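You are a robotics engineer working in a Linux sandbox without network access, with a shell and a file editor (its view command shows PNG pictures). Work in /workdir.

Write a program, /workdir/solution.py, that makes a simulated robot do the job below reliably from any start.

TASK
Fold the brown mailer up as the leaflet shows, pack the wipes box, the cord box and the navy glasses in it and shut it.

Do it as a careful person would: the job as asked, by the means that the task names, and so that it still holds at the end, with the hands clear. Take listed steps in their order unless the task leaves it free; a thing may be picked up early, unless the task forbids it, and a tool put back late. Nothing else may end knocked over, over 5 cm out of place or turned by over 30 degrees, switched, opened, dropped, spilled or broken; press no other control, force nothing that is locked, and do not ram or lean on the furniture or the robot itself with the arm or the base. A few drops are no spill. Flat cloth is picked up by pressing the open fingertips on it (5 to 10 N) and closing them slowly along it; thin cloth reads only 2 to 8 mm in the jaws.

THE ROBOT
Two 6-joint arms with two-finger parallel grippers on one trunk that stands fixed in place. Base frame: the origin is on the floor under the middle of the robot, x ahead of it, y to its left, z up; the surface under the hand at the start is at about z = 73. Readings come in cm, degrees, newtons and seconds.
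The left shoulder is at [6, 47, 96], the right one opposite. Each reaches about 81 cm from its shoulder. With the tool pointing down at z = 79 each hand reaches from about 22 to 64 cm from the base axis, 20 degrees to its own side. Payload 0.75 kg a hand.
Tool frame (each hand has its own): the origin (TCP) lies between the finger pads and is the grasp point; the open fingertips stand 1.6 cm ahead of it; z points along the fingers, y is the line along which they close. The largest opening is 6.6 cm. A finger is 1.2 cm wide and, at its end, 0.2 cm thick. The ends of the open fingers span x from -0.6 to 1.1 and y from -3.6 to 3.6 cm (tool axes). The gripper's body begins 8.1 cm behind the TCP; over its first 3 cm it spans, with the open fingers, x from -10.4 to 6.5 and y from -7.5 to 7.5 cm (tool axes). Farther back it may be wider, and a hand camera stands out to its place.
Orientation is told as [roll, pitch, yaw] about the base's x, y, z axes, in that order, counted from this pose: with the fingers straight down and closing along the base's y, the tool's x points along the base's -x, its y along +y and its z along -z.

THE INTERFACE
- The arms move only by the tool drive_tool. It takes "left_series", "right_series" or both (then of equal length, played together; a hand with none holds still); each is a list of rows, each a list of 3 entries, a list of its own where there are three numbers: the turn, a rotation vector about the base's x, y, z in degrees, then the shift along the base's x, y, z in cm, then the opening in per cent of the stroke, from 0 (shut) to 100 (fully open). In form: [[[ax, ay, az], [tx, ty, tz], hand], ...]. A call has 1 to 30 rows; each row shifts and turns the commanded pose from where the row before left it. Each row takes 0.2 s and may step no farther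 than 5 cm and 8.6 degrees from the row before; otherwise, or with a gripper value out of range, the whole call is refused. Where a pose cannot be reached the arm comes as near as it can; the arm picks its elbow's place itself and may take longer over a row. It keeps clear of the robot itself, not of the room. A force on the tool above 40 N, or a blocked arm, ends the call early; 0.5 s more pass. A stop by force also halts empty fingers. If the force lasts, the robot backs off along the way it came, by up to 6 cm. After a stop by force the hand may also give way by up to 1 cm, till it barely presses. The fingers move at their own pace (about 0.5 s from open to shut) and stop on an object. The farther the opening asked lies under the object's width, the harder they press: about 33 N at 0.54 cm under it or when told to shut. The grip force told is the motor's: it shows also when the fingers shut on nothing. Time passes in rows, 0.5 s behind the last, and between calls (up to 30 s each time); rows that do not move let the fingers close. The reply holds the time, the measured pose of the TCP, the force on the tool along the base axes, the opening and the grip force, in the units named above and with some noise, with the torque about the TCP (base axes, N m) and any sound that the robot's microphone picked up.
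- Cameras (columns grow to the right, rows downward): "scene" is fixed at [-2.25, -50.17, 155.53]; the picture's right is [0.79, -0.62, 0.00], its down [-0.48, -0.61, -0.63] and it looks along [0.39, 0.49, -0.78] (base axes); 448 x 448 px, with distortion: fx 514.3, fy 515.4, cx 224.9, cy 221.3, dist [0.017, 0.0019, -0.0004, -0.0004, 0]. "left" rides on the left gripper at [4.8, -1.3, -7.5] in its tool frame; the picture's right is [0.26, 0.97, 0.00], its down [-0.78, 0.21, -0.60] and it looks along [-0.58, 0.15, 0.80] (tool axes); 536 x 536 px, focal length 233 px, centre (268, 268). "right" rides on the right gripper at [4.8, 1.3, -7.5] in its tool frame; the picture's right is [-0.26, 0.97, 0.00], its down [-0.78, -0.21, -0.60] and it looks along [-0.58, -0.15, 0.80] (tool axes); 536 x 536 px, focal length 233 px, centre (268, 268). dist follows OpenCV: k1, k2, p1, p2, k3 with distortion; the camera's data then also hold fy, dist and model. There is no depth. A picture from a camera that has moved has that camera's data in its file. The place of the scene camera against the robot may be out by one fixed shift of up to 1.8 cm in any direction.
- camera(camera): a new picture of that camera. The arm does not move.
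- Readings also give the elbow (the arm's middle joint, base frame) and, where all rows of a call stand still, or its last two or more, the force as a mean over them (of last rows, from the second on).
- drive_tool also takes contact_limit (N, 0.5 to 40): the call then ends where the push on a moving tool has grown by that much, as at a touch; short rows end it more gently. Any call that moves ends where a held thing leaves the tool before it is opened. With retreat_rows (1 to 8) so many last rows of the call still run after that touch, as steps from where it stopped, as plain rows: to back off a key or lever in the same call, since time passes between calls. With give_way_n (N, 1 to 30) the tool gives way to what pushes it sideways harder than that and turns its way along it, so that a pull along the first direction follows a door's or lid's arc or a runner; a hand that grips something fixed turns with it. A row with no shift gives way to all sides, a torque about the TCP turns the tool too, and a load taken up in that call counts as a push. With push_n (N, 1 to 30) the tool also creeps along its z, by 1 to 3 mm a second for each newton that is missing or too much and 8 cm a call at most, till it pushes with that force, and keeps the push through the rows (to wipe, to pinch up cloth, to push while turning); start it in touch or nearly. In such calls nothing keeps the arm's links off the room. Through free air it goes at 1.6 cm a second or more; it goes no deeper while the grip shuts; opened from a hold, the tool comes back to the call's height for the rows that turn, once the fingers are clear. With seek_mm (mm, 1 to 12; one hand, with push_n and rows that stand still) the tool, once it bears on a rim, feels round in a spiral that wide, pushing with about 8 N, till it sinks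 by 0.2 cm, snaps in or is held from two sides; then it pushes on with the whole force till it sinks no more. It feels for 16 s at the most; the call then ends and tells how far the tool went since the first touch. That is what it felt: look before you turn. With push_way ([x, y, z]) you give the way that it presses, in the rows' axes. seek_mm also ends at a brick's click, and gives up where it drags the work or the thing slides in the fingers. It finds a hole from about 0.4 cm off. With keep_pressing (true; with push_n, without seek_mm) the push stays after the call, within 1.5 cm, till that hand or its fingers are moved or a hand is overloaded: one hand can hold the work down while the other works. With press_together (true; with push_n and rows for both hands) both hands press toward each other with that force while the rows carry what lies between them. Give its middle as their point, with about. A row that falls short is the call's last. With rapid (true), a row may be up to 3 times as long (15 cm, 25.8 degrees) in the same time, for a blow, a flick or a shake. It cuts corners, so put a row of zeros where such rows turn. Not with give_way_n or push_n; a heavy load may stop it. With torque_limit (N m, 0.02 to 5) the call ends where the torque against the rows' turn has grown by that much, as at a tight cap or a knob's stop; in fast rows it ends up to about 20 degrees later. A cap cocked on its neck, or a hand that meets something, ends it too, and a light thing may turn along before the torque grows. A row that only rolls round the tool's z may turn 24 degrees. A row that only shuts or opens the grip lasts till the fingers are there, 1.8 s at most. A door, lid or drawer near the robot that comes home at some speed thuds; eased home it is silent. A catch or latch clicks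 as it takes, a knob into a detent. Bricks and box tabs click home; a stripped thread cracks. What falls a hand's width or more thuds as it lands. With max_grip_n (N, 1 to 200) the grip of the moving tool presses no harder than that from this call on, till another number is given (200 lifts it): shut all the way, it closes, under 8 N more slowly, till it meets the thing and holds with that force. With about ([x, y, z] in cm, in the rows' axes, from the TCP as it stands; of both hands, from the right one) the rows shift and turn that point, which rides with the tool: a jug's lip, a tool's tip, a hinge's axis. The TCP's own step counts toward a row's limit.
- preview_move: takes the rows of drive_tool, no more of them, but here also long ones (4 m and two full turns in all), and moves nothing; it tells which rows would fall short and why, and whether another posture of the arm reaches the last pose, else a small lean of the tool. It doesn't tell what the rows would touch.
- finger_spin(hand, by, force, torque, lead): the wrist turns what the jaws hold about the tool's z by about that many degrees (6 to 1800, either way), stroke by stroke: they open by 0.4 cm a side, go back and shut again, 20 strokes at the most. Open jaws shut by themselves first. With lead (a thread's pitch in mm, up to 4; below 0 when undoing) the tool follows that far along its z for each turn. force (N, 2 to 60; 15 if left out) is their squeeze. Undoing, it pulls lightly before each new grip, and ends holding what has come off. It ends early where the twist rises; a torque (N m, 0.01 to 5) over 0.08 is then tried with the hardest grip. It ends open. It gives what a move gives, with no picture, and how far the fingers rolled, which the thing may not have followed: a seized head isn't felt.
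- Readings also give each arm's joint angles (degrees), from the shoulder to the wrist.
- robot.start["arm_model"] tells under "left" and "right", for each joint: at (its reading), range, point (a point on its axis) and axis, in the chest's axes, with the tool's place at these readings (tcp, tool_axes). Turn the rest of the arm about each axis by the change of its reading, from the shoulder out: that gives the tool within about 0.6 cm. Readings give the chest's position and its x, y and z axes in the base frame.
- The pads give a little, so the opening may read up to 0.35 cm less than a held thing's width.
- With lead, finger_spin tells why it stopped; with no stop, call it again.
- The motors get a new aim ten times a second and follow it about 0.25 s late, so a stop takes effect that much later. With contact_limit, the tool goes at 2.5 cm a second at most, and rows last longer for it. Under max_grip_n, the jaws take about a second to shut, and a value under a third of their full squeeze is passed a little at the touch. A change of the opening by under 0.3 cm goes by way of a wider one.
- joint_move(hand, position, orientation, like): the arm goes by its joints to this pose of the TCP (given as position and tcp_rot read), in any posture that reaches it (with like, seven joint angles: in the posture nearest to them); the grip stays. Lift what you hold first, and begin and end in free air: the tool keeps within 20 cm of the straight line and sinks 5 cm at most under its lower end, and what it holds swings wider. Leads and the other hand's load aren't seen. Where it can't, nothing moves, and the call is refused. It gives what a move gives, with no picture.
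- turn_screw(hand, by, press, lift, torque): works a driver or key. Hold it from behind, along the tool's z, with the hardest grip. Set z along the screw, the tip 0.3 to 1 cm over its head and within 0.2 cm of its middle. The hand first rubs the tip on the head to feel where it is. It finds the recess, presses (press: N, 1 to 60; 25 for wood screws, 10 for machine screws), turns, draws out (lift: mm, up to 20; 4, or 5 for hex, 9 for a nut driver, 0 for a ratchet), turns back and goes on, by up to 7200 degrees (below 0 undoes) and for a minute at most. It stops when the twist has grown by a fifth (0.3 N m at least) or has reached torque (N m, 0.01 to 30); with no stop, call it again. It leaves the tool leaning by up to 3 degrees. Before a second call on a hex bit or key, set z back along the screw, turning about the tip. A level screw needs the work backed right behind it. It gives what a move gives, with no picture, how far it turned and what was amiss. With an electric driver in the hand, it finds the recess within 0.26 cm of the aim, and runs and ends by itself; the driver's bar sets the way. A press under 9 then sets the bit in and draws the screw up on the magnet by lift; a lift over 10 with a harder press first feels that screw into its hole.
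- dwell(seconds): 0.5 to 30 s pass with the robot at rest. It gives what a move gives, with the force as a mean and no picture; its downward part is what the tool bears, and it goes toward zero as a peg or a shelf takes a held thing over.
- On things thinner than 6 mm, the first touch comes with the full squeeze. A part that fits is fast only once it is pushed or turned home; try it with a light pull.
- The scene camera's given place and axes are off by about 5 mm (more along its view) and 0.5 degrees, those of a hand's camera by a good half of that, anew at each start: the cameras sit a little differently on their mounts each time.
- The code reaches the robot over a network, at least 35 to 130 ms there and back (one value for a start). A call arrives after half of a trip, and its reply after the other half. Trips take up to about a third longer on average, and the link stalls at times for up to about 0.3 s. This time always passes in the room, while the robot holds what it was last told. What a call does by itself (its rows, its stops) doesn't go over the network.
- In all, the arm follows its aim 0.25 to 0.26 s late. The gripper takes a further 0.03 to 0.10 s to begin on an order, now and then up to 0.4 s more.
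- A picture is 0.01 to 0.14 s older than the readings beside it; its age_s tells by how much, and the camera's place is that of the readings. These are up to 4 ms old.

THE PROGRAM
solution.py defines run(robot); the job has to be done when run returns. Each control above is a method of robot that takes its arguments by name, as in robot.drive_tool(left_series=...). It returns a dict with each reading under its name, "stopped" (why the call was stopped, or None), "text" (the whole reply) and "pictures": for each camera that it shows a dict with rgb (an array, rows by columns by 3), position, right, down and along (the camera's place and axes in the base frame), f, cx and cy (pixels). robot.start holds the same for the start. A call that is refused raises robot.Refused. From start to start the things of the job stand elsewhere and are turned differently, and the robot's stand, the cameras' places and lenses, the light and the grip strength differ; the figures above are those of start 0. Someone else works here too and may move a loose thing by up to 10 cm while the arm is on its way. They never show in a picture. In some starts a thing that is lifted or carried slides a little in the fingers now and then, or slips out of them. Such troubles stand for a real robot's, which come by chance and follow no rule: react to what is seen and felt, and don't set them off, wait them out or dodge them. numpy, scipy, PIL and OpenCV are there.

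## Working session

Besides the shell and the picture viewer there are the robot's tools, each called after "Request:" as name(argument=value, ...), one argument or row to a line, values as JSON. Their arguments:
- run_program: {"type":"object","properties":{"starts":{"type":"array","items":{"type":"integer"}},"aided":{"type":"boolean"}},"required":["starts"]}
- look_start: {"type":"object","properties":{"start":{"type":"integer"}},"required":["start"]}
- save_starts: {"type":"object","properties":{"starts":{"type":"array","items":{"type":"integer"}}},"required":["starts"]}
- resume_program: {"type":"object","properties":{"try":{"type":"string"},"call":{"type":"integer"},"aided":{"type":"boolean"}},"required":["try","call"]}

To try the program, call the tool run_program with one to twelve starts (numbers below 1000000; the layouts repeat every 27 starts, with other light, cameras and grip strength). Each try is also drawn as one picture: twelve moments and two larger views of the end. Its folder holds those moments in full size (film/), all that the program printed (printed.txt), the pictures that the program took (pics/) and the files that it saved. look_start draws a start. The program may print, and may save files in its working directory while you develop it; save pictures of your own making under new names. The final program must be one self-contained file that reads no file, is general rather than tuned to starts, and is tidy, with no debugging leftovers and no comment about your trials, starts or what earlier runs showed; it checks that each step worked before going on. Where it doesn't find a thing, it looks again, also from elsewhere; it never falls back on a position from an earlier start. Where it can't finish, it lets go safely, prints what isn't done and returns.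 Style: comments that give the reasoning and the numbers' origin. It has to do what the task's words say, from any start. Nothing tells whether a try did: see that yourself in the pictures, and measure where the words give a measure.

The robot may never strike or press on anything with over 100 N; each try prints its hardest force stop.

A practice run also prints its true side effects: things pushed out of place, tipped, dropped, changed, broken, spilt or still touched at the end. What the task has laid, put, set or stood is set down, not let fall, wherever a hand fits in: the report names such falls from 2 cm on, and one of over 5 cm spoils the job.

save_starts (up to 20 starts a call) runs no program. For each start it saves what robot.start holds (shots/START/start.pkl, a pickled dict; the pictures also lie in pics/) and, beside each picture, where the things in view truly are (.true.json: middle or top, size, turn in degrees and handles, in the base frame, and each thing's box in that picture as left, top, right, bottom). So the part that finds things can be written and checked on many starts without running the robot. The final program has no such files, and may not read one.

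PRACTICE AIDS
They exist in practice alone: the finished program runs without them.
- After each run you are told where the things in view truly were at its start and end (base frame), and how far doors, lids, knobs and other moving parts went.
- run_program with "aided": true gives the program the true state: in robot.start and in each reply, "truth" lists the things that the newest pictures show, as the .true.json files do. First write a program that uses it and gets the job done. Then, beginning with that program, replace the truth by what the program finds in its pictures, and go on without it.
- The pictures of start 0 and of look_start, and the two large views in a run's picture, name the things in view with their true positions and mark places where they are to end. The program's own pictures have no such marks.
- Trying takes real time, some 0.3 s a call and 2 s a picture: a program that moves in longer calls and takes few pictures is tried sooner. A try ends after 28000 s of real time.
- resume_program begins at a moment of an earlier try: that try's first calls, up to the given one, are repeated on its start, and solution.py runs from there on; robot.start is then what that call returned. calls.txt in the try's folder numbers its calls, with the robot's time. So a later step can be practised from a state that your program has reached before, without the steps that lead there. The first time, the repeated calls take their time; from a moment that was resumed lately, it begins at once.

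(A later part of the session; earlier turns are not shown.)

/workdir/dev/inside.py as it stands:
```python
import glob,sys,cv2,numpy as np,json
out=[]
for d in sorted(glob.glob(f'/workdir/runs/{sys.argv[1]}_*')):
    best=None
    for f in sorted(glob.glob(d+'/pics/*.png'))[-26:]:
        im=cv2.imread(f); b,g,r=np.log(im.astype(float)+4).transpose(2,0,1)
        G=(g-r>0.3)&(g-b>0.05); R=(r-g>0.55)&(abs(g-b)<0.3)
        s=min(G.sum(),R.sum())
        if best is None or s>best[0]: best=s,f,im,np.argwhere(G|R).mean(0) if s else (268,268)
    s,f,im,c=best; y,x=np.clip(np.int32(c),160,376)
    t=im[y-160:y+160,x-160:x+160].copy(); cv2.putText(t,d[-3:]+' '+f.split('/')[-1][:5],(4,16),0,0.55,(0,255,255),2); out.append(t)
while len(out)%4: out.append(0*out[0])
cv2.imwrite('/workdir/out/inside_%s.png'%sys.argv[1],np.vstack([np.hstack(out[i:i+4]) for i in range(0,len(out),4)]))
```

```bash
cd /workdir; ls; ls src out | head -80; diff -r src out/src_093; cat dev/e57.py; cat build mk
```

```text
__pycache__
build
d
dev
mk
out
p
pics
q
r
runs
shots
solution.py
src
start0
out:
a.png
d3.txt
f155.png
final.py
g47.png
inside_086.png
inside_092.png
leaf.png
low.pkl
m.png
m1.png
o0
o1
sc0.png
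sc1.png
sc2.png
solution_086.py
solution_093.py
src_076
src_078
src_083
src_084
src_085
src_086
src_086pre
src_092
src_093
x1.txt

src:
0_head.txt
a_core.py
b_model.py
c_1view.py
c_2track.py
c_3things.py
d_1hands.py
d_2fold.py
d_3pack.py
d_4shut.py
diff -r src/a_core.py out/src_093/a_core.py
9d8
< from scipy.ndimage import percentile_filter
diff -r src/c_3things.py out/src_093/c_3things.py
76c76
<             # Shadows are soft, while pale things have sharp edges or are lighter than the table round them.
---
>             # Shadows are soft, while things as pale as the table still have sharp edges.
79,83d78
<             grey = clear & (np.ptp(colours, axis=2) < 0.13)
<             if not grey.any():
<                 continue
<             light = grey * (colours[..., 1] - np.median(colours[grey, 1]))
<             white = light > np.maximum(percentile_filter(light, 65, size=25), 0) + 0.12
85,87c80,84
<             marked = marked + (clear & steep) * (grown(white | clear & (sample(sharp, pixels) > 0.2), 2) - 0.55)
<             bare = bare + (grey & (abs(light + 0.2) < 0.45))
<             shown = shown + clear
---
>             marked = marked + (clear & steep) * (grown(clear & (sample(sharp, pixels) > 0.2), 2) - 0.55)
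>             grey = clear & (np.ptp(colours, axis=2) < 0.13)
>             if grey.any():
>                 bare = bare + (grey & (abs(colours[..., 1] - np.median(colours[grey, 1]) + 0.2) < 0.45))
>                 shown = shown + clear
diff -r src/d_3pack.py out/src_093/d_3pack.py
28d27
<         self.blocked = []   # the grips where a finger came down on something that the map does not show
74,75d72
<         if any(np.linalg.norm(pose.tip - tip) < 2.5 for tip in self.blocked):
<             return 0.0
118,120c115
<         if not self.rig.place({side: pose}, pace=1.0, within=0.25):
<             self.blocked.append(pose.tip)
<             raise Trouble(f"a finger met something beside the {thing.name}")
---
>         self.place({side: pose}, pace=1.0, within=0.25)
_survey=Job.survey
def survey(job):
    v=_survey(job); DEV_FRAME(job); return v
Job.survey=survey
def main(job,resumed):
    plan=job.make_room(job.survey()); tray=Mailer(FAR,plan[0],0,OPEN_TRAY); done=[]
    def test(attempt):
        place=job.find(GLASSES); grip=job.best_grip(GLASSES,place,tray); rep(f'grip {grip and grip.point} {place}')
        job.pick(GLASSES,place,grip,3.5,attempt); job.put(grip.side,job.source); done.append(1)
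    job.until(lambda _:done,test)
#!/usr/bin/env python3
import glob,re,ast,sys
s=open('/workdir/src/0_head.txt').read()+''.join(open(f).read() for f in sorted(glob.glob('/workdir/src/[a-y]_*.py')))
s=''.join(l for l in s.splitlines(True) if not re.match(r'\s*(rep\(|DEV)',l))
t=ast.parse(s); assert 'DEV' not in s and not re.search(r'\brep\(',s)
names=set(n.name for n in ast.walk(t) if isinstance(n,(ast.FunctionDef,ast.ClassDef)))|set(n.id for n in ast.walk(t) if isinstance(n,ast.Name))|set(a.asname or a.name for n in ast.walk(t) if isinstance(n,(ast.Import,ast.ImportFrom)) for a in n.names)|set(n.attr for n in ast.walk(t) if isinstance(n,ast.Attribute) and isinstance(n.ctx,ast.Store))
print('once:',[n for n in names if len(re.findall(r'\b%s\b'%n,s))<2])
for f in ast.walk(t):
    if isinstance(f,ast.FunctionDef):
        st={n.id for n in ast.walk(f) if isinstance(n,ast.Name) and isinstance(n.ctx,ast.Store)}|{a.arg for a in f.args.args}
        ld={n.id for n in ast.walk(f) if isinstance(n,ast.Name) and isinstance(n.ctx,ast.Load)}
        if st-ld-{'_','self'}: print('unused',f.name,st-ld-{'_','self'})
print(len(s.splitlines()),'lines; longer than 124:',[i+1 for i,l in enumerate(s.splitlines()) if len(l)>124])
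open(sys.argv[1] if sys.argv[1:] else '/workdir/solution.py','w').write(s)
#!/bin/bash
# mk eNN [RUN_START CALL]
cat src/[a-y]_*.py dev/tr.py dev/wrap.py dev/$1.py > solution.py
if [ -n "$2" ]; then python3 - "$2" "$3" >> solution.py <<'Q'
import sys,pickle,glob,base64,zlib
r=(sys.argv[1]+'_*').split('_'); n=int(sys.argv[2])
S=pickle.load(open(glob.glob('runs/%03d_start%s/states.pkl'%(int(r[0]),r[1]))[0],'rb'))
print(f'N0={n}\nSTATE={base64.b64encode(S[n])!r}' if n in S else f'N0={n}')
if n not in S: print('NO STATE',sorted(S),file=sys.stderr)
Q
fi
python3 -c "compile(open('solution.py').read(),'s','exec')"
```

```bash
cd /workdir; cat src/d_3pack.py
```

```text
# ---------------------------------------------------------------- packing

GRIP = 8        # newtons: ample for 40 g, and gentle on the glasses and the cartons
SEARCH = [(54, -22), (54, -37), (34, -38), (34, -23), (54, 20), (50, 33), (34, 24), (60, 8), (60, -8), (44, -52)]
OPEN_TRAY = {**dict.fromkeys(PANELS, 90), "base": 0, "lid": -19, "tuck": 0, ("wing", LEFT): 0, ("wing", RIGHT): 0}
Grip = namedtuple("Grip", "side point axes")


def gripping(grip, place, gap=0.0):
    """The hand's pose for a grip on a thing at a place."""
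    return Pose(place.foot + rot_z(place.yaw) @ grip.point, rot_z(place.yaw) @ grip.axes, gap)


def at_height(pose, height):
    return shifted(pose, (TABLE + height - pose.tip[2]) * Z)


class Packer(Folder):
    """Finds the three things, clears them out of the way of the folding, and lays them in the tray."""

    def __init__(self, robot):
        super().__init__(robot)
        self.ground = None
        self.places = {}    # where each thing that is still to be packed was last seen
        self.source = None  # the pose in which the last thing was gripped
        self.blocked = []   # the grips where a finger came down on something that the map does not show

    def withdraw(self):
        """Before letting go, put back what a hand still carries."""
        for side, arm in self.arms.items():
            if side in self.rig.loads and arm.opening > 1:
                way = self.route(side, at_height(arm.goal, 9.5), at_height(self.source, 9.5))
                self.rig.move({side: [*way, self.source]}, pace=1.5)
        super().withdraw()

    def nearer_hand(self, point):
        return LEFT if point[1] > self.mailer.centre[1] else RIGHT

    def overlook(self, point):
        """A picture of the table round a point: from above, or aslant where the hand cannot get over it."""
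        side = self.nearer_hand(point)
        for aside in range(0, 30, 4):
            y = point[1] + side * aside
            farthest = shoulder(side)[0] + np.sqrt(54 ** 2 - min(abs(y - shoulder(side)[1]), 47) ** 2)
            pose = Pose(vec(np.clip(point[0], 30, farthest), y, TABLE + 17), aim(90 * side, 90), STROKE)
            if aside or point[0] > farthest + 8:
                pose = watching(side, vec(np.clip(point[0] - 8, 24, farthest - 3), y + 5 * side, TABLE + 25),
                                vec(*point[:2], TABLE))
            sight = np.linspace(pose.tip, vec(*point[:2], TABLE), 12)[:-4]
            if min(self.clearance(side, pose), self.mailer.distance(sight), self.arms[side].slack(pose)) > 2.5:
                break
        self.travel({side: pose})
        return self.view(side)

    def find(self, thing):
        """Look for a thing where it lay last, then wherever a part of it shows, then all over the table."""
        points, followed = ([self.places[thing].foot] if thing in self.places else []) + SEARCH, []
        while points:
            whole, place = spot_thing(self.overlook(points.pop(0)), thing)
            if whole:
                self.places[thing] = place
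                DEV_THING(thing, place)
                return place
            if place and len(followed) < 8 and all(np.linalg.norm(place.foot - foot) > 3 for foot in followed):
                followed.append(place.foot)
                points.insert(0, place.foot)
        raise Trouble(f"the {thing.name} was not found")

    def ease(self, grip, place, mailer):
        """How much room the joints and the hand have in a grip on a thing at a place; under 0.7 is too little."""
        pose, arm = gripping(grip, place, STROKE), self.arms[grip.side]
        if any(np.linalg.norm(pose.tip - tip) < 2.5 for tip in self.blocked):
            return 0.0
        # Within 4 degrees of its ends, the arm no longer settles where it is sent.
        room = min(arm.slack(pose), arm.slack(shifted(pose, 9 * Z))) - 3.3
        if room < 0.7:
            return room
        hand = np.vstack([hand_points(grip.side, shifted(pose, up * Z)) for up in (0, 7)])
        return min(room, mailer.distance(hand), deck_distance(hand), 3)

    def best_grip(self, thing, place, mailer):
        """How to take a thing beside the mailer, if it can be: a box across its width, the glasses across one rim."""
        if thing is GLASSES:
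            holds, points = [aim(0, 90, 0), aim(0, 90, 180)], [vec(-3.2, 0, 0.9), vec(3.2, 0, 0.9)]
        else:
            holds, points = [aim(heading, 70, roll) for heading in (0, 180) for roll in (0, 180)], [vec(0, 0, 0.55)]

        def merit(grip):
            pose = gripping(grip, place, STROKE)
            # The leaflet stands behind the work, from x = 59 on, and leans back by half its height.
            ahead = ((hand_points(grip.side, pose) - TABLE * Z) @ vec(1, 0, -0.5)).max() - 57
            tips = self.ground.cover([finger[:8] for finger in hand_parts(grip.side, pose)[:2]])
            return (self.ease(grip, place, mailer) - abs(self.arms[grip.side].joints_for(pose)[5]) / 200
                    + grip.side * place.foot[1] / 20 - max(ahead, 0) / 3
                    - (grown(tips, 2) & self.ground.clutter).sum() / 20)

        grips = itertools.starmap(Grip, itertools.product(SIDES, points, holds))
        return max((grip for grip in grips if self.ease(grip, place, mailer) > 0.7), key=merit, default=None)

    def pick(self, thing, place, grip, height, attempt):
        """Grip a thing, with two last looks on the way down, and lift it off the table."""
        side = grip.side
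        self.travel({side: shifted(gripping(grip, place, STROKE), 7 * Z)}, 0, 0.3)
        for last in (False, True):
            whole, seen = spot_thing(self.view(side), thing)
            rep(f'hover {whole} {seen and (seen.foot - place.foot)[:2]}')
            there = seen and np.linalg.norm(seen.foot - place.foot) < 2.5
            if not there and (whole or attempt % 2 == 0):
                self.places[thing] = seen or place
                raise Trouble(f"the {thing.name} is no longer where it was")
            if whole and (not last or np.linalg.norm(seen.foot - place.foot) > 0.5):
                place = Place(seen.foot, place.yaw + wrap(seen.yaw - place.yaw, 180))
            DEV_THING(thing, place)
            pose = gripping(grip, place, STROKE)
            self.place({side: at_height(pose, thing.size[2] + 1.2)}, within=0.2)
        if not self.rig.place({side: pose}, pace=1.0, within=0.25):
            self.blocked.append(pose.tip)
            raise Trouble(f"a finger met something beside the {thing.name}")
        self.go({side: pose._replace(gap=0.0)}, rest=5, max_grip_n=GRIP)
        rep('grip', side)
        if abs(self.arms[side].opening - thing.size[1] + 0.2) > 0.6:
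            raise Trouble(f"the {thing.name} was missed")
        load = skin([corners_of(thing, place)])
        self.rig.loads[side] = (load - pose.tip) @ pose.axes
        # An end that lies under the robot's deck is drawn out first.
        self.source = shifted(pose._replace(gap=0.0), max(0.0, DECK + 1.5 - load[:, 0].min()) * X)
        self.go({side: [shifted(self.arms[side].goal, Z), shifted(self.source, Z), shifted(self.source, height * Z)]},
                pace=1.5)

    def put(self, side, pose):
        """Lower what the hand holds till it rests, and open the fingers a little."""
        self.go({side: [shifted(pose, Z), pose._replace(push=-2 * Z)]}, pace=0.8)
        rep('set', side)
        self.rig.loads.clear()
        self.go({side: pose._replace(gap=self.arms[side].opening + 1.0)}, rest=2, max_grip_n=200)

    def on_top(self, thing, start, place):
        """The hand that slides a box from a start, and its pose with the box at a place. It leans to reach far."""
        side = self.nearer_hand(start.foot)
        reach = start.foot - shoulder(side)
        axes = aim(atan2(reach[1], reach[0]), np.interp(np.hypot(*reach[:2]), (52, 70, 76), (70, 50, 36)))
        return side, Pose(place.foot + thing.size[2] * Z - axes @ lowest_spot(axes, 0), axes, 2.4)

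    def free_place(self, thing, places, barred, tray, care=1.0):
        """The nearest place outside the barred cells where a thing has room, and can be gripped beside the tray.

        The margins shrink with `care`, from 1 down to 0.
        """
        def claim(other):
            """A thing that is out of reach needs a lane toward the robot as well."""
            corners = corners_of(other, places[other], care)
            in_reach = self.best_grip(other, places[other], tray)
            return corners if in_reach else np.vstack([corners, corners - 8 * care * X])

        ground, place = self.ground, places[thing]
        grip = self.best_grip(thing, place, self.mailer)
        others = ground.cover([claim(other) for other in places if other is not thing])
        taken = ground.clutter | grown(~ground.table, 2) | others | ground.cover(self.mailer.corners())
        # What can be gripped is carried over the blank and the other things; anything else has to slide.
        in_way = (ground.clutter if grip else taken) & ~ground.cover([corners_of(thing, place, 0.5)])
        options = []
        for spin in range(-60, 61, 15) if grip else [0]:
            feet = ground.room_for(corners_of(thing, Place(0, place.yaw + spin), 0.5 + 0.7 * care), taken | barred)
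            options += [(np.linalg.norm(foot - place.foot) + abs(spin) / 15, Place(foot, place.yaw + spin))
                        for foot in feet]
        for _, new in sorted(options, key=lambda option: option[0])[:600]:
            hold = grip or self.best_grip(thing, new, tray)
            way = np.vstack([corners_of(thing, place), corners_of(thing, new)])
            if (hold and self.ease(hold, new, tray) > 1 + 1.5 * care and not (ground.cover([way]) & in_way).any()
                    and (grip or self.mailer.distance(hand_points(*self.on_top(thing, place, new))) > 1)):
                return new
        return None

    def move_aside(self, thing, barred, tray, attempt):
        """Take a thing to the nearest free place. A box that is too far off to grip slides under the fingertips."""
        place = self.find(thing)
        grip = self.best_grip(thing, place, self.mailer)
        new = self.free_place(thing, self.places, barred, tray, 1 - attempt / FIRMEST)
        if not new:
            raise Trouble(f"there is no room for the {thing.name}")
        rep(f'aside {new}')
        if grip:
            self.pick(thing, place, grip, 3.5, attempt)
            self.go({grip.side: shifted(gripping(grip, new), 3.5 * Z)}, pace=1.5)
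            self.put(grip.side, gripping(grip, new))
        else:
            (side, first), (_, last) = (self.on_top(thing, place, there) for there in (place, new))
            load, pull = -(8 + 2 * attempt) * Z, 3 * unit(new.foot - place.foot)
            self.travel({side: shifted(first, Z)}, 4, 0.3)
            self.go({side: [first, first._replace(push=load)]}, pace=0.7)
            rep('on top', side)
            self.go({side: last._replace(push=load + pull)}, pace=0.7)
            rep('slid', side)
            self.go({side: [last._replace(push=load), shifted(last, 2 * Z)]}, pace=0.7, free=True)
        self.places[thing] = new
        self.find(thing)

    def work_area(self, y, hand):
        """The cells which the blank and the low parts of the hands pass over, for folding at that y."""
        def patch(x, us, vs):
            return np.array([(x + u, y + v) for u in us for v in vs])

        stages = [self.mailer.toward(NEAR, y, share).corners() for share in np.linspace(0, 1, 4)]
        swept = [np.vstack(panel) for panel in zip(*stages)]
        swept.append(patch(NEAR, (0, FAR - NEAR + 5.5), (-SIDE_END, SIDE_END)))
        # Fingers get under the side strips' ends, and a camera passes low beside the tuck flap.
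        return grown(self.ground.cover(swept), 1) | self.ground.cover(
            [patch(FAR, (-4.5, 2), (-27.3, 27.3)), patch(NEAR, (18.5, 24), (0, 20 * hand))])

    def make_room(self, views):
        """Choose how far to the left to fold and which hand lifts the lid, and move aside what is to be packed
        if it lies there."""
        def in_way(thing, area):
            return (self.ground.cover([corners_of(thing, self.places[thing])]) & area).sum() > 2

        def tray(plan):
            return Mailer(FAR, plan[0], 0, OPEN_TRAY)

        def cost(plan):
            area = self.work_area(*plan)
            under = self.ground.cover([np.array([(FAR + u, plan[0] + v) for u in (-4, 2) for v in (-25, 25)])])
            return (abs(plan[0] - plan[1]) / 8 + sum(in_way(thing, area) for thing in THINGS)
                    + (area & grown(self.ground.clutter, 2)).sum() / 30 + (under & ~self.ground.table).sum() / 8)

        def can_clear(plan):
            places, area = dict(self.places), self.work_area(*plan)
            for thing in THINGS:
                if in_way(thing, area):
                    places[thing] = self.free_place(thing, places, area, tray(plan))
                    if not places[thing]:
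                        return False
            return True

        def needs_fetching(thing):
            return (not self.best_grip(thing, self.places[thing], tray(plan))
                    and self.free_place(thing, self.places, area, tray(plan)))

        views = views + [self.overlook(point) for point in SEARCH[:6]]
        for thing in THINGS:
            sightings = (spot_thing(view, thing) for view in views[::-1])
            self.places[thing] = next((place for whole, place in sightings if whole), None) or self.find(thing)
        self.ground = Ground(views, self.mailer, self.places)
        # Both arms can do all steps while the mailer is within 7 cm of the middle.
        plans = sorted(((y * hand, hand) for y in range(-2, 8) for hand in SIDES), key=cost)
        plan = next((plan for plan in plans if can_clear(plan)), plans[0])
        area = self.work_area(*plan)
        rep(f'spot {plan} cost {cost(plan):.1f}')
        for thing in THINGS:
            self.until(lambda _: not in_way(thing, area), self.move_aside, thing, area, tray(plan))
        # What would be out of reach later is easier to fetch now, while the lid is not in the way.
        for thing in filter(needs_fetching, THINGS):
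            self.until(lambda _: not (in_way(thing, area) or needs_fetching(thing)),
                       self.move_aside, thing, area, tray(plan))
        return plan

    def berth(self, thing):
        return Place(self.mailer.centre + self.mailer.axes @ thing.berth, self.mailer.yaw + 90 * (thing is GLASSES))

    def laying(self, thing, grip):
        """The hand's pose that lays a thing in its berth. Leaning the hand toward the robot keeps it off the lid."""
        foot, yaw = self.berth(thing)
        if thing is not GLASSES:
            return gripping(grip, Place(foot, yaw + (0 if grip.axes[0, 2] > 0 else 180)))
        pose = max((gripping(grip, Place(foot + 0.3 * Z, yaw + flip)) for flip in (0, 180)),
                   key=self.arms[grip.side].slack)
        return pose._replace(axes=turn(-8 * self.mailer.axes[:, 1]) @ pose.axes)

    def carry_in(self, thing, grip):
        side, arm = grip.side, self.arms[grip.side]
        self.travel({side: shifted(at_height(self.laying(thing, grip), 9.5), -self.mailer.axes[:, 0])})
        self.glance()
        goal = self.laying(thing, grip)
        self.place({side: at_height(goal, 8.5)})
        self.put(side, goal)
        over = shifted(at_height(arm.goal, 9.5), -2 * self.mailer.axes[:, 0])
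        self.go({side: [at_height(arm.goal, 8.5), over, over._replace(gap=STROKE)]}, pace=1.5, rest=2, free=True)

    def is_berthed(self, thing, place):
        """Whether a thing leaves room for the next, and for the tuck flap, which comes down aslant at the front."""
        berth = self.berth(thing)
        along, across, _ = abs((place.foot - berth.foot) @ self.mailer.axes)
        front = ((corners_of(thing, place) - self.mailer.centre) @ self.mailer.axes @ (1, 0, -0.25)).min()
        rep(f'berth {along:.1f} {across:.1f} {wrap(place.yaw - berth.yaw, 180):.0f} front {front:.1f}')
        return along < 1.5 and across < 1.2 and abs(wrap(place.yaw - berth.yaw, 180)) < 12 and front > -4.8

    def lay_again(self, side, thing, place):
        """Grip a thing in the tray anew and lay it in its berth. False if the fingers do not fit beside it."""
        def taking(goal):
            return Pose(place.foot + spin @ (goal.tip - berth.foot), spin @ goal.axes, min(thing.size[1] + 1.6, STROKE))

        berth = self.berth(thing)
        spin = rot_z(wrap(place.yaw - berth.yaw, 180))
        grips = ([Grip(side, vec(x, 0, 0.9), aim(0, 90)) for x in (-3.2, 3.2)] if thing is GLASSES else
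                 [Grip(side, vec(x, 0, 0.9), aim(0, 80, 180)) for x in np.linspace(-2, 2, 9)])
        # The fingers are wedges, and fit between the walls only near the middle.
        goal = min((self.laying(thing, grip) for grip in grips),
                   key=lambda pose: np.linalg.norm((pose.tip + taking(pose).tip) / 2 - self.mailer.centre))
        start = taking(goal)
        tips = start.tip + np.outer((-0.5, 0.5), start.gap * start.axes[:, 1])
        at_wall = (abs((tips - self.mailer.centre) @ self.mailer.axes)[:, :2] > (4.0, 7.4)).any()
        if at_wall or self.arms[side].slack(start) < 2:
            return False
        self.travel({side: at_height(start, 8.5)}, 0, 0.2)
        self.go({side: start}, pace=0.8)
        self.go({side: start._replace(gap=0.0)}, rest=5, max_grip_n=GRIP)
        rep('regrip', side)
        self.go({side: shifted(self.arms[side].goal, Z)})
        self.put(side, goal)
        self.go({side: at_height(self.arms[side].goal, 8.5)}, pace=1.5, free=True)
        return True

    def straighten(self, side, thing):
        """Check how a thing lies in the tray, and bring it to its berth if it has slid in the fingers or dropped."""
        for attempt in range(TRIES + 1):
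            _, place = spot_thing(self.view(side), thing, thing.berth[2])
            DEV_THING(thing, place) if place else None
            if attempt == TRIES or (place and self.is_berthed(thing, place)):
                return
            if attempt and not (place and self.lay_again(side, thing, place)):
                return
            # With the camera on the lid's side, the whole bottom shows.
            self.travel({side: self.mailer.pose(side, (-2, 1, 11.5), aim(0, 72, 180), STROKE)})
            self.glance()

    def shows_inside(self, thing, views):
        return any(lies_inside(view, thing, self.mailer) for view in views if view.place[2] > TABLE + 16)

    def pack(self, thing, attempt):
        side = self.nearer_hand(self.places[thing].foot)
        # After a slip the thing may have dropped into the tray.
        if not (attempt and self.shows_inside(thing, self.look())):
            place = self.find(thing)
            grip = self.best_grip(thing, place, self.mailer)
            if not grip:
                for other in self.places:
                    self.find(other)
                self.move_aside(thing, False, self.mailer, attempt)
                return
            self.pick(thing, place, grip, 7, attempt)
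            self.carry_in(thing, grip)
            side = grip.side
        self.straighten(side, thing)
        if self.shows_inside(thing, [self.view(side), *self.look()]):
            del self.places[thing]
```

```bash
cd /workdir; cp out/src_093/c_3things.py out/src_093/a_core.py src/; cat src/d_1hands.py; grep -n "def place" -A45 src/a_core.py src/b_model.py | head -120
```

```text
# ---------------------------------------------------------------- getting about and looking

CORNER = 0.55       # half the width of a fingertip
DECK, DECK_TOP = 17.6, 83.3     # the front and the top of the robot's deck, which overhangs the table
TRIES, FIRMEST = 6, 3           # how often a step is tried, and up to which try it is done more firmly
# The left hand's tip, heading, dip and roll for the first pictures. The wrist is turned in many
# ways, so that each joint's miscount shows by itself.
SURVEY = ((34, 12, 20, 0, 80, 0), (28, 17, 12, -90, 90, -45), (41, 13, 18, -60, 60, 0),
          (37, 13, 18, -30, 65, 170), (40, 24, 13, -120, 30, 0), (34, 24, 11, -90, 45, -135),
          (41, 13, 14, -120, 30, 180), (35, 25, 16, -65, 45, 140))
# Two places for a camera beside the mailer, some 30 degrees apart as seen from it.
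STATIONS = ((-2, 27, 24), (13, 31, 15))


def lowest_spot(axes, gap):
    """The corner of the fingertips that meets a level surface first."""
    return vec(0.4 - CORNER * np.tanh(30 * axes[2, 0]), -gap / 2 * np.tanh(30 * axes[2, 1]), 0)


def deck_distance(points):
    return np.maximum(points[:, 0] - DECK, points[:, 2] - DECK_TOP).min()


def watching(side, eye, target):
    """The pose that aims a hand's camera at a target; the fingers leave the most in view 8 degrees off their line."""
    sight = target - eye
    axes = aim(atan2(sight[1], sight[0]), atan2(-sight[2], np.hypot(*sight[:2])) + 8)
    return Pose(eye - axes @ (mount(side)[0] - TIP * Z), axes, STROKE)


class Hands:
    """Moves the hands round the mailer, and keeps up with how it lies."""

    def __init__(self, robot):
        self.rig = Rig(robot)
        self.arms = self.rig.arms
        self.mailer = None  # as it should be now
        self.seen = None    # as it was at the last full look
        self.halted = False
        self.holds = {}     # where on the mailer a hand holds it down
        self.spot = None    # where the mailer has to lie for the work in hand

    def go(self, paths, **options):
        self.halted = False
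        if not self.rig.move(paths, **options):
            raise Trouble("an arm was stopped")

    def work(self, paths, **options):
        """A stroke against the card. After a stop close to its end, the further strokes are left out, up to the
        move that lets go."""
        holding = {side: arm.goal._replace(push=0.8 * arm.goal.push)
                   for side, arm in self.arms.items() if side not in paths}
        if not self.halted and not self.rig.move(paths, **options):
            self.halted = True
            rep('!! halted', *SIDES)
            if holding:     # a stop ends the other hand's push too
                self.rig.move(holding)
            if (any(self.arms[side].miss(end_of(path)) > 3 for side, path in paths.items())
                    or any(self.arms[side].force[2] < 10 for side in self.holds)):
                raise Trouble("an arm was stopped")

    def place(self, paths, **options):
        if not self.rig.place(paths, **options):
            raise Trouble("an arm was stopped")

    def clearance(self, side, pose):
        """How far a hand and its load keep from the mailer, the deck, and things up to 2 cm high on the table."""
        points = hand_points(side, pose)
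        if side in self.rig.loads:
            points = np.vstack([points, self.rig.loads[side] @ pose.axes.T + pose.tip])
        return min(self.mailer.distance(points), deck_distance(points), points[:, 2].min() - TABLE - 2)

    def route(self, side, start, end):
        """The way between two poses that keeps clear best: straight, or round the side."""
        arm, ways = self.arms[side], [[start, end]]
        other = KDTree(hand_points(-side, self.arms[-side].goal))
        for v, z in itertools.product((22, 30), (11,) if self.rig.loads else (16, 11)):
            hub = self.mailer.pose(side, (-3, v, z), start.axes).tip
            middle = arm.between(start, end, 0.5)._replace(tip=hub)
            wide = [shifted(pose, side * Y * np.clip(side * (hub - pose.tip)[1], 0, 12)) for pose in (start, end)]
            ways += [[start, middle, end], [start, start._replace(tip=hub), end._replace(tip=hub), end],
                     [start, wide[0], middle, wide[1], end]]
        best, least = None, np.inf
        for way in ways:
            risk = 0.0
            for a, b in zip(way, way[1:]):
                count = int(max(np.linalg.norm(b.tip - a.tip) / 2.5, arm.swing(a, b) / 12)) + 1
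                for pose in (arm.between(a, b, (k + 0.5) / count) for k in range(count) if risk < least):
                    room = min(self.clearance(side, pose), arm.slack(pose) / 3 + 2,
                               other.query(hand_points(side, pose), distance_upper_bound=3)[0].min() - 1)
                    risk += max(0.0, 1.8 - room) ** 3
            if risk < least:
                best, least = way, risk
            if least < 0.2:
                break
        DEV_ROUTE(locals())
        return best

    def travel(self, targets, approach=0.0, within=2.0):
        """Bring hands to poses in free air: out along the fingers, across, and in along the fingers."""
        paths = {}
        for side, target in targets.items():
            here = backed(self.arms[side].goal, 0)
            clear = next((pose for pose in (backed(here, distance) for distance in range(8))
                          if self.clearance(side, pose) > 2), backed(here, 8))
            slowing = [backed(target, distance) for distance in (3, 1.5, 0.5, 0) if distance < approach]
            paths[side] = [here, *self.route(side, clear, backed(target, approach)), *slowing]
            self.holds.pop(side, None)
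        self.place(paths, within=within, pace=4.0)

    def withdraw(self):
        """Let go of whatever the hands hold or press on, and back them off."""
        order = sorted(self.arms.items(), key=lambda item: item[0] in self.holds)
        self.rig.loads, self.halted, self.holds = {}, False, {}
        for side, arm in order:
            pose = arm.pose()._replace(gap=min(arm.opening + 1.5, STROKE) if arm.opening > 0.1 else 0.0)
            self.rig.move({side: pose}, rest=2, max_grip_n=200)
            if self.mailer and self.clearance(side, pose) < 2:
                self.rig.move({side: backed(pose, 5)}, pace=1.5, free=True)

    def view(self, side):
        picture = self.rig.robot.camera(camera=NAME[side])["pictures"][NAME[side]]
        return View(self.arms[side], picture, self.arms[-side])

    def survey(self):
        """Calibrate on the flat blank, if need be from further places. Gives the pictures."""
        views = []
        for x, y in ((0, 0), (-3, 4), (3, -4)):
            for *tip, heading, dip, roll in SURVEY:
                self.rig.move({side: Mailer(x, y, 0).pose(side, tip, aim(heading, dip, roll), STROKE)
                               for side in SIDES},
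                              pace=4.0, rest=1, free=True)
                views += [self.view(side) for side in SIDES]
            self.mailer = self.seen = calibrate(views)
            if self.mailer:
                return views
        raise Trouble("the flat mailer was not found")

    def lookout(self, side, station=STATIONS[0], target=(2, 0, 2)):
        """The pose for a picture of the mailer. The stations go with it only as far as the arms reach them well."""
        origin = vec(*np.clip(self.mailer.centre[:2], (30, -7), (40, 7)), TABLE)
        return watching(side, origin + vec(1, side, 1) * station, self.mailer.centre + self.mailer.axes @ target)

    def look(self, expected=None):
        """Look at the mailer with the free hands; `expected` gives the creases that were just worked on."""
        self.mailer = self.mailer.folded(expected or {})
        corners = dict(zip(PANELS, self.mailer.corners()))
        middle = np.mean([corners[name].mean(0) for name in expected or ["lid"]], 0)
        target = np.minimum(0.6 * (middle - self.mailer.centre) @ self.mailer.axes, (12, 12, 4))
        views = [self.view(side) for side in self.holds]
        free = [side for side in SIDES if side not in self.holds]
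        for station in STATIONS[::-1]:
            self.travel({side: self.lookout(side, station, target) for side in free})
            views += [self.view(side) for side in free]
        self.follow(views, self.seen)
        self.seen = self.mailer
        return views

    def glance(self):
        """Check on the mailer from where the hands are."""
        self.follow([self.view(side) for side in SIDES], self.mailer)

    def follow(self, views, before):
        expected, found = self.mailer, track(views, self.mailer, before)
        if not found:
            raise Trouble("the mailer was not recognised")
        self.mailer = found
        if (self.holds or self.rig.loads) and np.linalg.norm(found.centre - expected.centre) > 2.5:
            raise Trouble("the mailer has been pushed away")

    def realign(self):
        """Bring the mailer to its spot, square to the robot. The arms reach all of it only within these bounds."""
        for attempt in range(TRIES if self.spot else 0):
            ahead, aside = self.mailer.centre[:2] - self.spot
            if -1.1 < ahead < 1.4 and abs(aside) < 2 and abs(self.mailer.yaw) < 6:
                return
            self.drag(min(attempt, FIRMEST))

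    def drag(self, attempt):
        """Slide the mailer by the fingertips: pressed on a side that lies flat, or on the base beside one that is
        half raised, or shut on one that stands."""
        def pressing(side, share):
            mailer = start.toward(*self.spot, share)
            outer = start.angles["outer", side]
            if start.angles["back"] < 5:
                point, heading, dip, roll = (8, 12, CARD), -90, 68, 180
            elif outer < 15:
                point, heading, dip, roll = (0, 15.0, CARD), -90, 68 if start.angles["back"] < 45 else 52, 180
            elif outer < 75:
                point, heading, dip, roll = (-0.3, 1.5, CARD), 0, 78, 180
            else:
                point, heading, dip, roll = (-1, EAR_CREASE, 4.3), 0, 66, 180
            axes = aim(heading - side * mailer.yaw, dip, roll)
            return mailer.pose(side, point, axes, spot=lowest_spot(axes, 0))

        start = self.mailer
        gaps = {side: 3.0 * (start.angles["outer", side] >= 75) for side in SIDES}
        self.travel({side: shifted(pressing(side, 0), 1.5 * Z)._replace(gap=gaps[side]) for side in SIDES}, 6, 0.3)
        paths, load = {}, -(10 + 2 * attempt) * Z
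        for side in SIDES:
            poses = [pressing(side, share) for share in np.linspace(0, 1, 5)]
            way = poses[-1].tip - poses[-2].tip
            pull = (5.0 + attempt) * way / (np.linalg.norm(way) + 0.05)
            paths[side] = [poses[0], poses[0]._replace(push=load),
                           *(pose._replace(push=pull + load) for pose in poses[1:])]
        self.work(paths, pace=0.7)
        rep('dragged', *SIDES)
        ends = {side: arm.pose()._replace(gap=gaps[side], push=load) for side, arm in self.arms.items()}
        self.go({side: [end, end, shifted(end, 2 * Z)] for side, end in ends.items()}, pace=0.7, free=True)
        self.mailer = start.toward(*self.spot, 1)
        self.look()

    def until(self, done, step, *args):
        """Repeat a step till the mailer is seen to be as it should. Each step is told how firmly to try."""
        def is_done():
            bonus = 1 + 0.025 * np.clip(attempt - 1, 0, FIRMEST)    # once a fold was tried again, a little less will do
            return done({name: angle * bonus for name, angle in self.mailer.angles.items()})

        upset = None
        for attempt in range(TRIES + 1):
            try:
                # A bad hold would spoil every try, so every other one begins afresh.
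                if upset or (attempt in (2, 4) and not is_done()):
                    self.withdraw()
                    self.look()
                    upset = None
                if is_done():
                    return
                if attempt < TRIES:
                    rep(f"== {step.__name__}{args} {attempt}")
                    self.realign()
                    step(*args, min(attempt, FIRMEST))
            except Trouble as trouble:
                rep(f"!! {trouble}", *SIDES)
                upset = trouble
        raise Trouble(f"the step '{step.__name__.replace('_', ' ')}' failed {TRIES} times"
                      + (f" ({upset})" if upset else ""))

    def hold_down(self, side, point, axes=aim(-90, 58, 180), gap=0.0):
        """Press the blank on the table with both fingertips; 22 N hold against a push of 10 N."""
        if self.holds.get(side) == point:
            return
        if -side in self.holds:
            self.travel({-side: self.lookout(-side)})
        pose = self.mailer.pose(side, (*point, CARD), axes, gap, spot=lowest_spot(axes, gap))
        self.travel({side: shifted(pose, 1.2 * Z)}, 8, 0.3)
        self.go({side: [pose, pose._replace(push=-22 * Z)]}, pace=0.5)
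        # Friction adds to the reading, which has to keep well under the 40 N that stop the robot.
        excess = np.linalg.norm(self.arms[side].force) - 24
        if excess > 2:
            self.go({side: pose._replace(push=(min(excess, 6) - 22) * Z)})
        rep("held", side)
        if self.arms[side].pose().tip[2] > pose.tip[2] + 0.45:
            raise Trouble("the blank does not lie flat under the holding hand")
        self.holds[side] = point
        self.glance()
src/a_core.py:342:    def place(self, paths, within=0.1, **options):
src/a_core.py-343-        """Move through free air, and correct until the readings agree with the last poses."""
src/a_core.py-344-        ends = {side: end_of(path) for side, path in paths.items()}
src/a_core.py-345-        for _ in range(3):
src/a_core.py-346-            if not self.move(paths, free=True, **options):
src/a_core.py-347-                return False
src/a_core.py-348-            paths = {side: end for side, end in ends.items() if self.arms[side].miss(end) > within}
src/a_core.py-349-            if not paths:
src/a_core.py-350-                break
src/a_core.py-351-        return all(self.arms[side].miss(end) < 1.2 for side, end in paths.items())
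```

```bash
cd /workdir; python3 dev/inside.py 093; cat src/c_3things.py; ls runs | tail -15
```

```text
# ---------------------------------------------------------------- finding the things

def corners_of(thing, place, margin=0.0):
    half = vec(*thing.size[:2]) / 2 + margin
    return np.array(list(itertools.product(*zip(-half, half), (0, thing.size[2])))) @ rot_z(place.yaw).T + place.foot


def stencil_of(thing, yaw, slant, cell, half):
    """The thing as it shows on a level plane through its top, from a camera at that slant."""
    def cells(points):
        return ((points[:, :2] - points[:, 2:] * slant) / cell + half)[:, ::-1]

    shape = np.zeros((2 * half + 1,) * 2, np.uint8)
    if thing is GLASSES:
        # Half of the front, from the bridge round one rim and its hinge. It is arched and lies aslant.
        line = np.array([
            (0, 1.1), (0.9, 1.0), (1.5, 1.85), (2.6, 2.25), (4.2, 2.2), (5.7, 1.5), (6.7, 1.45), (5.9, 1.3),
            (5.9, 0.2), (5.4, -1.3), (4.5, -2.05), (3.4, -2.25), (2.25, -1.85), (1.3, -0.75), (0.9, 1.0)])
        x, y = np.vstack([line[::-1] * (-1, 1), line]).T
        frame = cells(np.c_[x, y, -0.07 * x - 0.02 * x ** 2] @ rot_z(yaw).T)
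        cv2.polylines(shape, [np.round(frame * 8).astype(np.int32)], False, 255, 1, cv2.LINE_AA, 3)
    else:
        paint(shape, cells(corners_of(thing, Place(-thing.size[2] * Z, yaw))))
    around = grown(shape, 5) & (shape == 0)
    return np.float32(shape / shape.sum() - around / around.sum())


def spot_thing(view, thing, floor=0.0):
    """Whether a thing is seen whole in a picture, and its place if at least a part of it shows."""
    cell, half, height = 0.2, 42, floor + thing.top
    xs, ys = np.arange(6, 84, cell), np.arange(-66, 54, cell)
    points = lattice(xs, ys, TABLE + height)
    slants = (view.place - points)[..., :2] / (view.place[2] - TABLE - height)
    seen = sample(view.likeness(thing), view.project(points)) * (np.linalg.norm(slants, axis=2) < 1.5)
    if thing is not GLASSES:
        seen = cv2.morphologyEx(seen, cv2.MORPH_CLOSE, disc(5))     # fills in the white print
    _, _, blobs, middles = cv2.connectedComponentsWithStats(grown(seen > 0.5, 4).astype(np.uint8))
    best = 0.0, None
    for area, (column, row) in zip(blobs[1:, 4] * cell ** 2, middles[1:].astype(int)):
        top, left = row - half - 15, column - half - 15
        if not 30 < area < 250 or min(top, left) < 0 or row + half >= len(xs) or column + half >= len(ys):
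            continue
        patch = seen[top:row + half + 16, left:column + half + 16]
        for yaw in range(0, 360 if thing is GLASSES else 180, 2):
            stencil = stencil_of(thing, yaw, slants[row, column], cell, half)
            _, score, _, (j, i) = cv2.minMaxLoc(cv2.matchTemplate(patch, stencil, cv2.TM_CCORR))
            if score > best[0]:
                best = score, Place(vec(xs[top + i + half], ys[left + j + half], TABLE + floor), yaw)
    score, place = best
    if score < 0.15:
        return False, None
    if thing is GLASSES:
        return score > 0.36, place
    return score > 0.75 and sample(view.clear, view.project(corners_of(thing, place))).mean() > 0.85, place


def lies_inside(view, thing, mailer):
    """Whether a picture shows a thing in the tray: a sixth of a box's top, or a part of the glasses' frame."""
    cell, height = 0.1, CARD + WIPES.size[2] + 2.0 * (thing is GLASSES)
    points = lattice(np.arange(-4.8, 4.8, cell), np.arange(-8.8, 8.8, cell), height) @ mailer.axes.T + mailer.centre
    return sample(view.likeness(thing), view.project(points)).sum() * cell ** 2 > (2.5 if thing is GLASSES else 6)


class Ground:
    """A map of the table top, half a centimetre to the cell."""
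    CELL = 0.5
    XS, YS = np.arange(10, 80, CELL), np.arange(-60, 55, CELL)

    def __init__(self, views, mailer, places):
        points = lattice(self.XS, self.YS, TABLE)
        bare = shown = marked = 0
        for view in views:
            pixels, colours = view.project(points), view.colours()
            # Shadows are soft, while things as pale as the table still have sharp edges.
            sharp = cv2.morphologyEx(cv2.GaussianBlur(colours[..., 1], (0, 0), 1), cv2.MORPH_GRADIENT, np.ones((5, 5)))
            colours, clear = sample(colours, pixels), sample(view.clear, pixels) > 0.99
            steep = np.linalg.norm((points - view.place)[..., :2], axis=2) < view.place[2] - TABLE
            marked = marked + (clear & steep) * (grown(clear & (sample(sharp, pixels) > 0.2), 2) - 0.55)
            grey = clear & (np.ptp(colours, axis=2) < 0.13)
            if grey.any():
                bare = bare + (grey & (abs(colours[..., 1] - np.median(colours[grey, 1]) + 0.2) < 0.45))
                shown = shown + clear
        bare = (bare >= 0.5 * shown) & (shown >= 2)
        own = self.cover(mailer.corners()) | self.cover([corners_of(*item, 2.0) for item in places.items()])
        # The table's top is convex, so it is the hull of the wide bare patches round the blank.
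        self.table = np.zeros(bare.shape, np.uint8)
        _, patches = cv2.connectedComponents(grown(~grown(~bare, 4), 4).astype(np.uint8))
        beside = np.setdiff1d(patches[grown(own, 2) & (points[..., 0] > mailer.centre[0])], 0)
        paint(self.table, np.argwhere(np.isin(patches, beside) | self.cover(mailer.corners()[2:5]))[:, ::-1])
        self.table = self.table > 0
        marked = ~grown(~grown((marked > 0) & ~grown(own, 4) & ~grown(~self.table, 4), 3), 4)
        self.clutter = grown(~grown(~self.table | (bare & ~marked) | grown(own, 3), 2), 2)

    def cover(self, bodies):
        """The cells under convex bodies."""
        mask = np.zeros((len(self.XS), len(self.YS)), np.uint8)
        for corners in bodies:
            paint(mask, (corners[:, 1::-1] - (self.YS[0], self.XS[0])) / self.CELL)
        return mask > 0

    def room_for(self, corners, taken):
        """The points, a centimetre apart, at which a body keeps off the taken cells."""
        stencil = np.zeros((41, 41), np.uint8)
        paint(stencil, corners[:, 1::-1] / self.CELL + 20)
        free = cv2.dilate(taken.astype(np.uint8), stencil, borderValue=1) == 0
        return lattice(self.XS, self.YS, TABLE)[::2, ::2][free[::2, ::2]]
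092_start149
092_start150
093_start151
093_start152
093_start153
093_start154
093_start155
093_start156
093_start157
093_start158
093_start159
093_start160
093_start161
093_start162
094_start155
```

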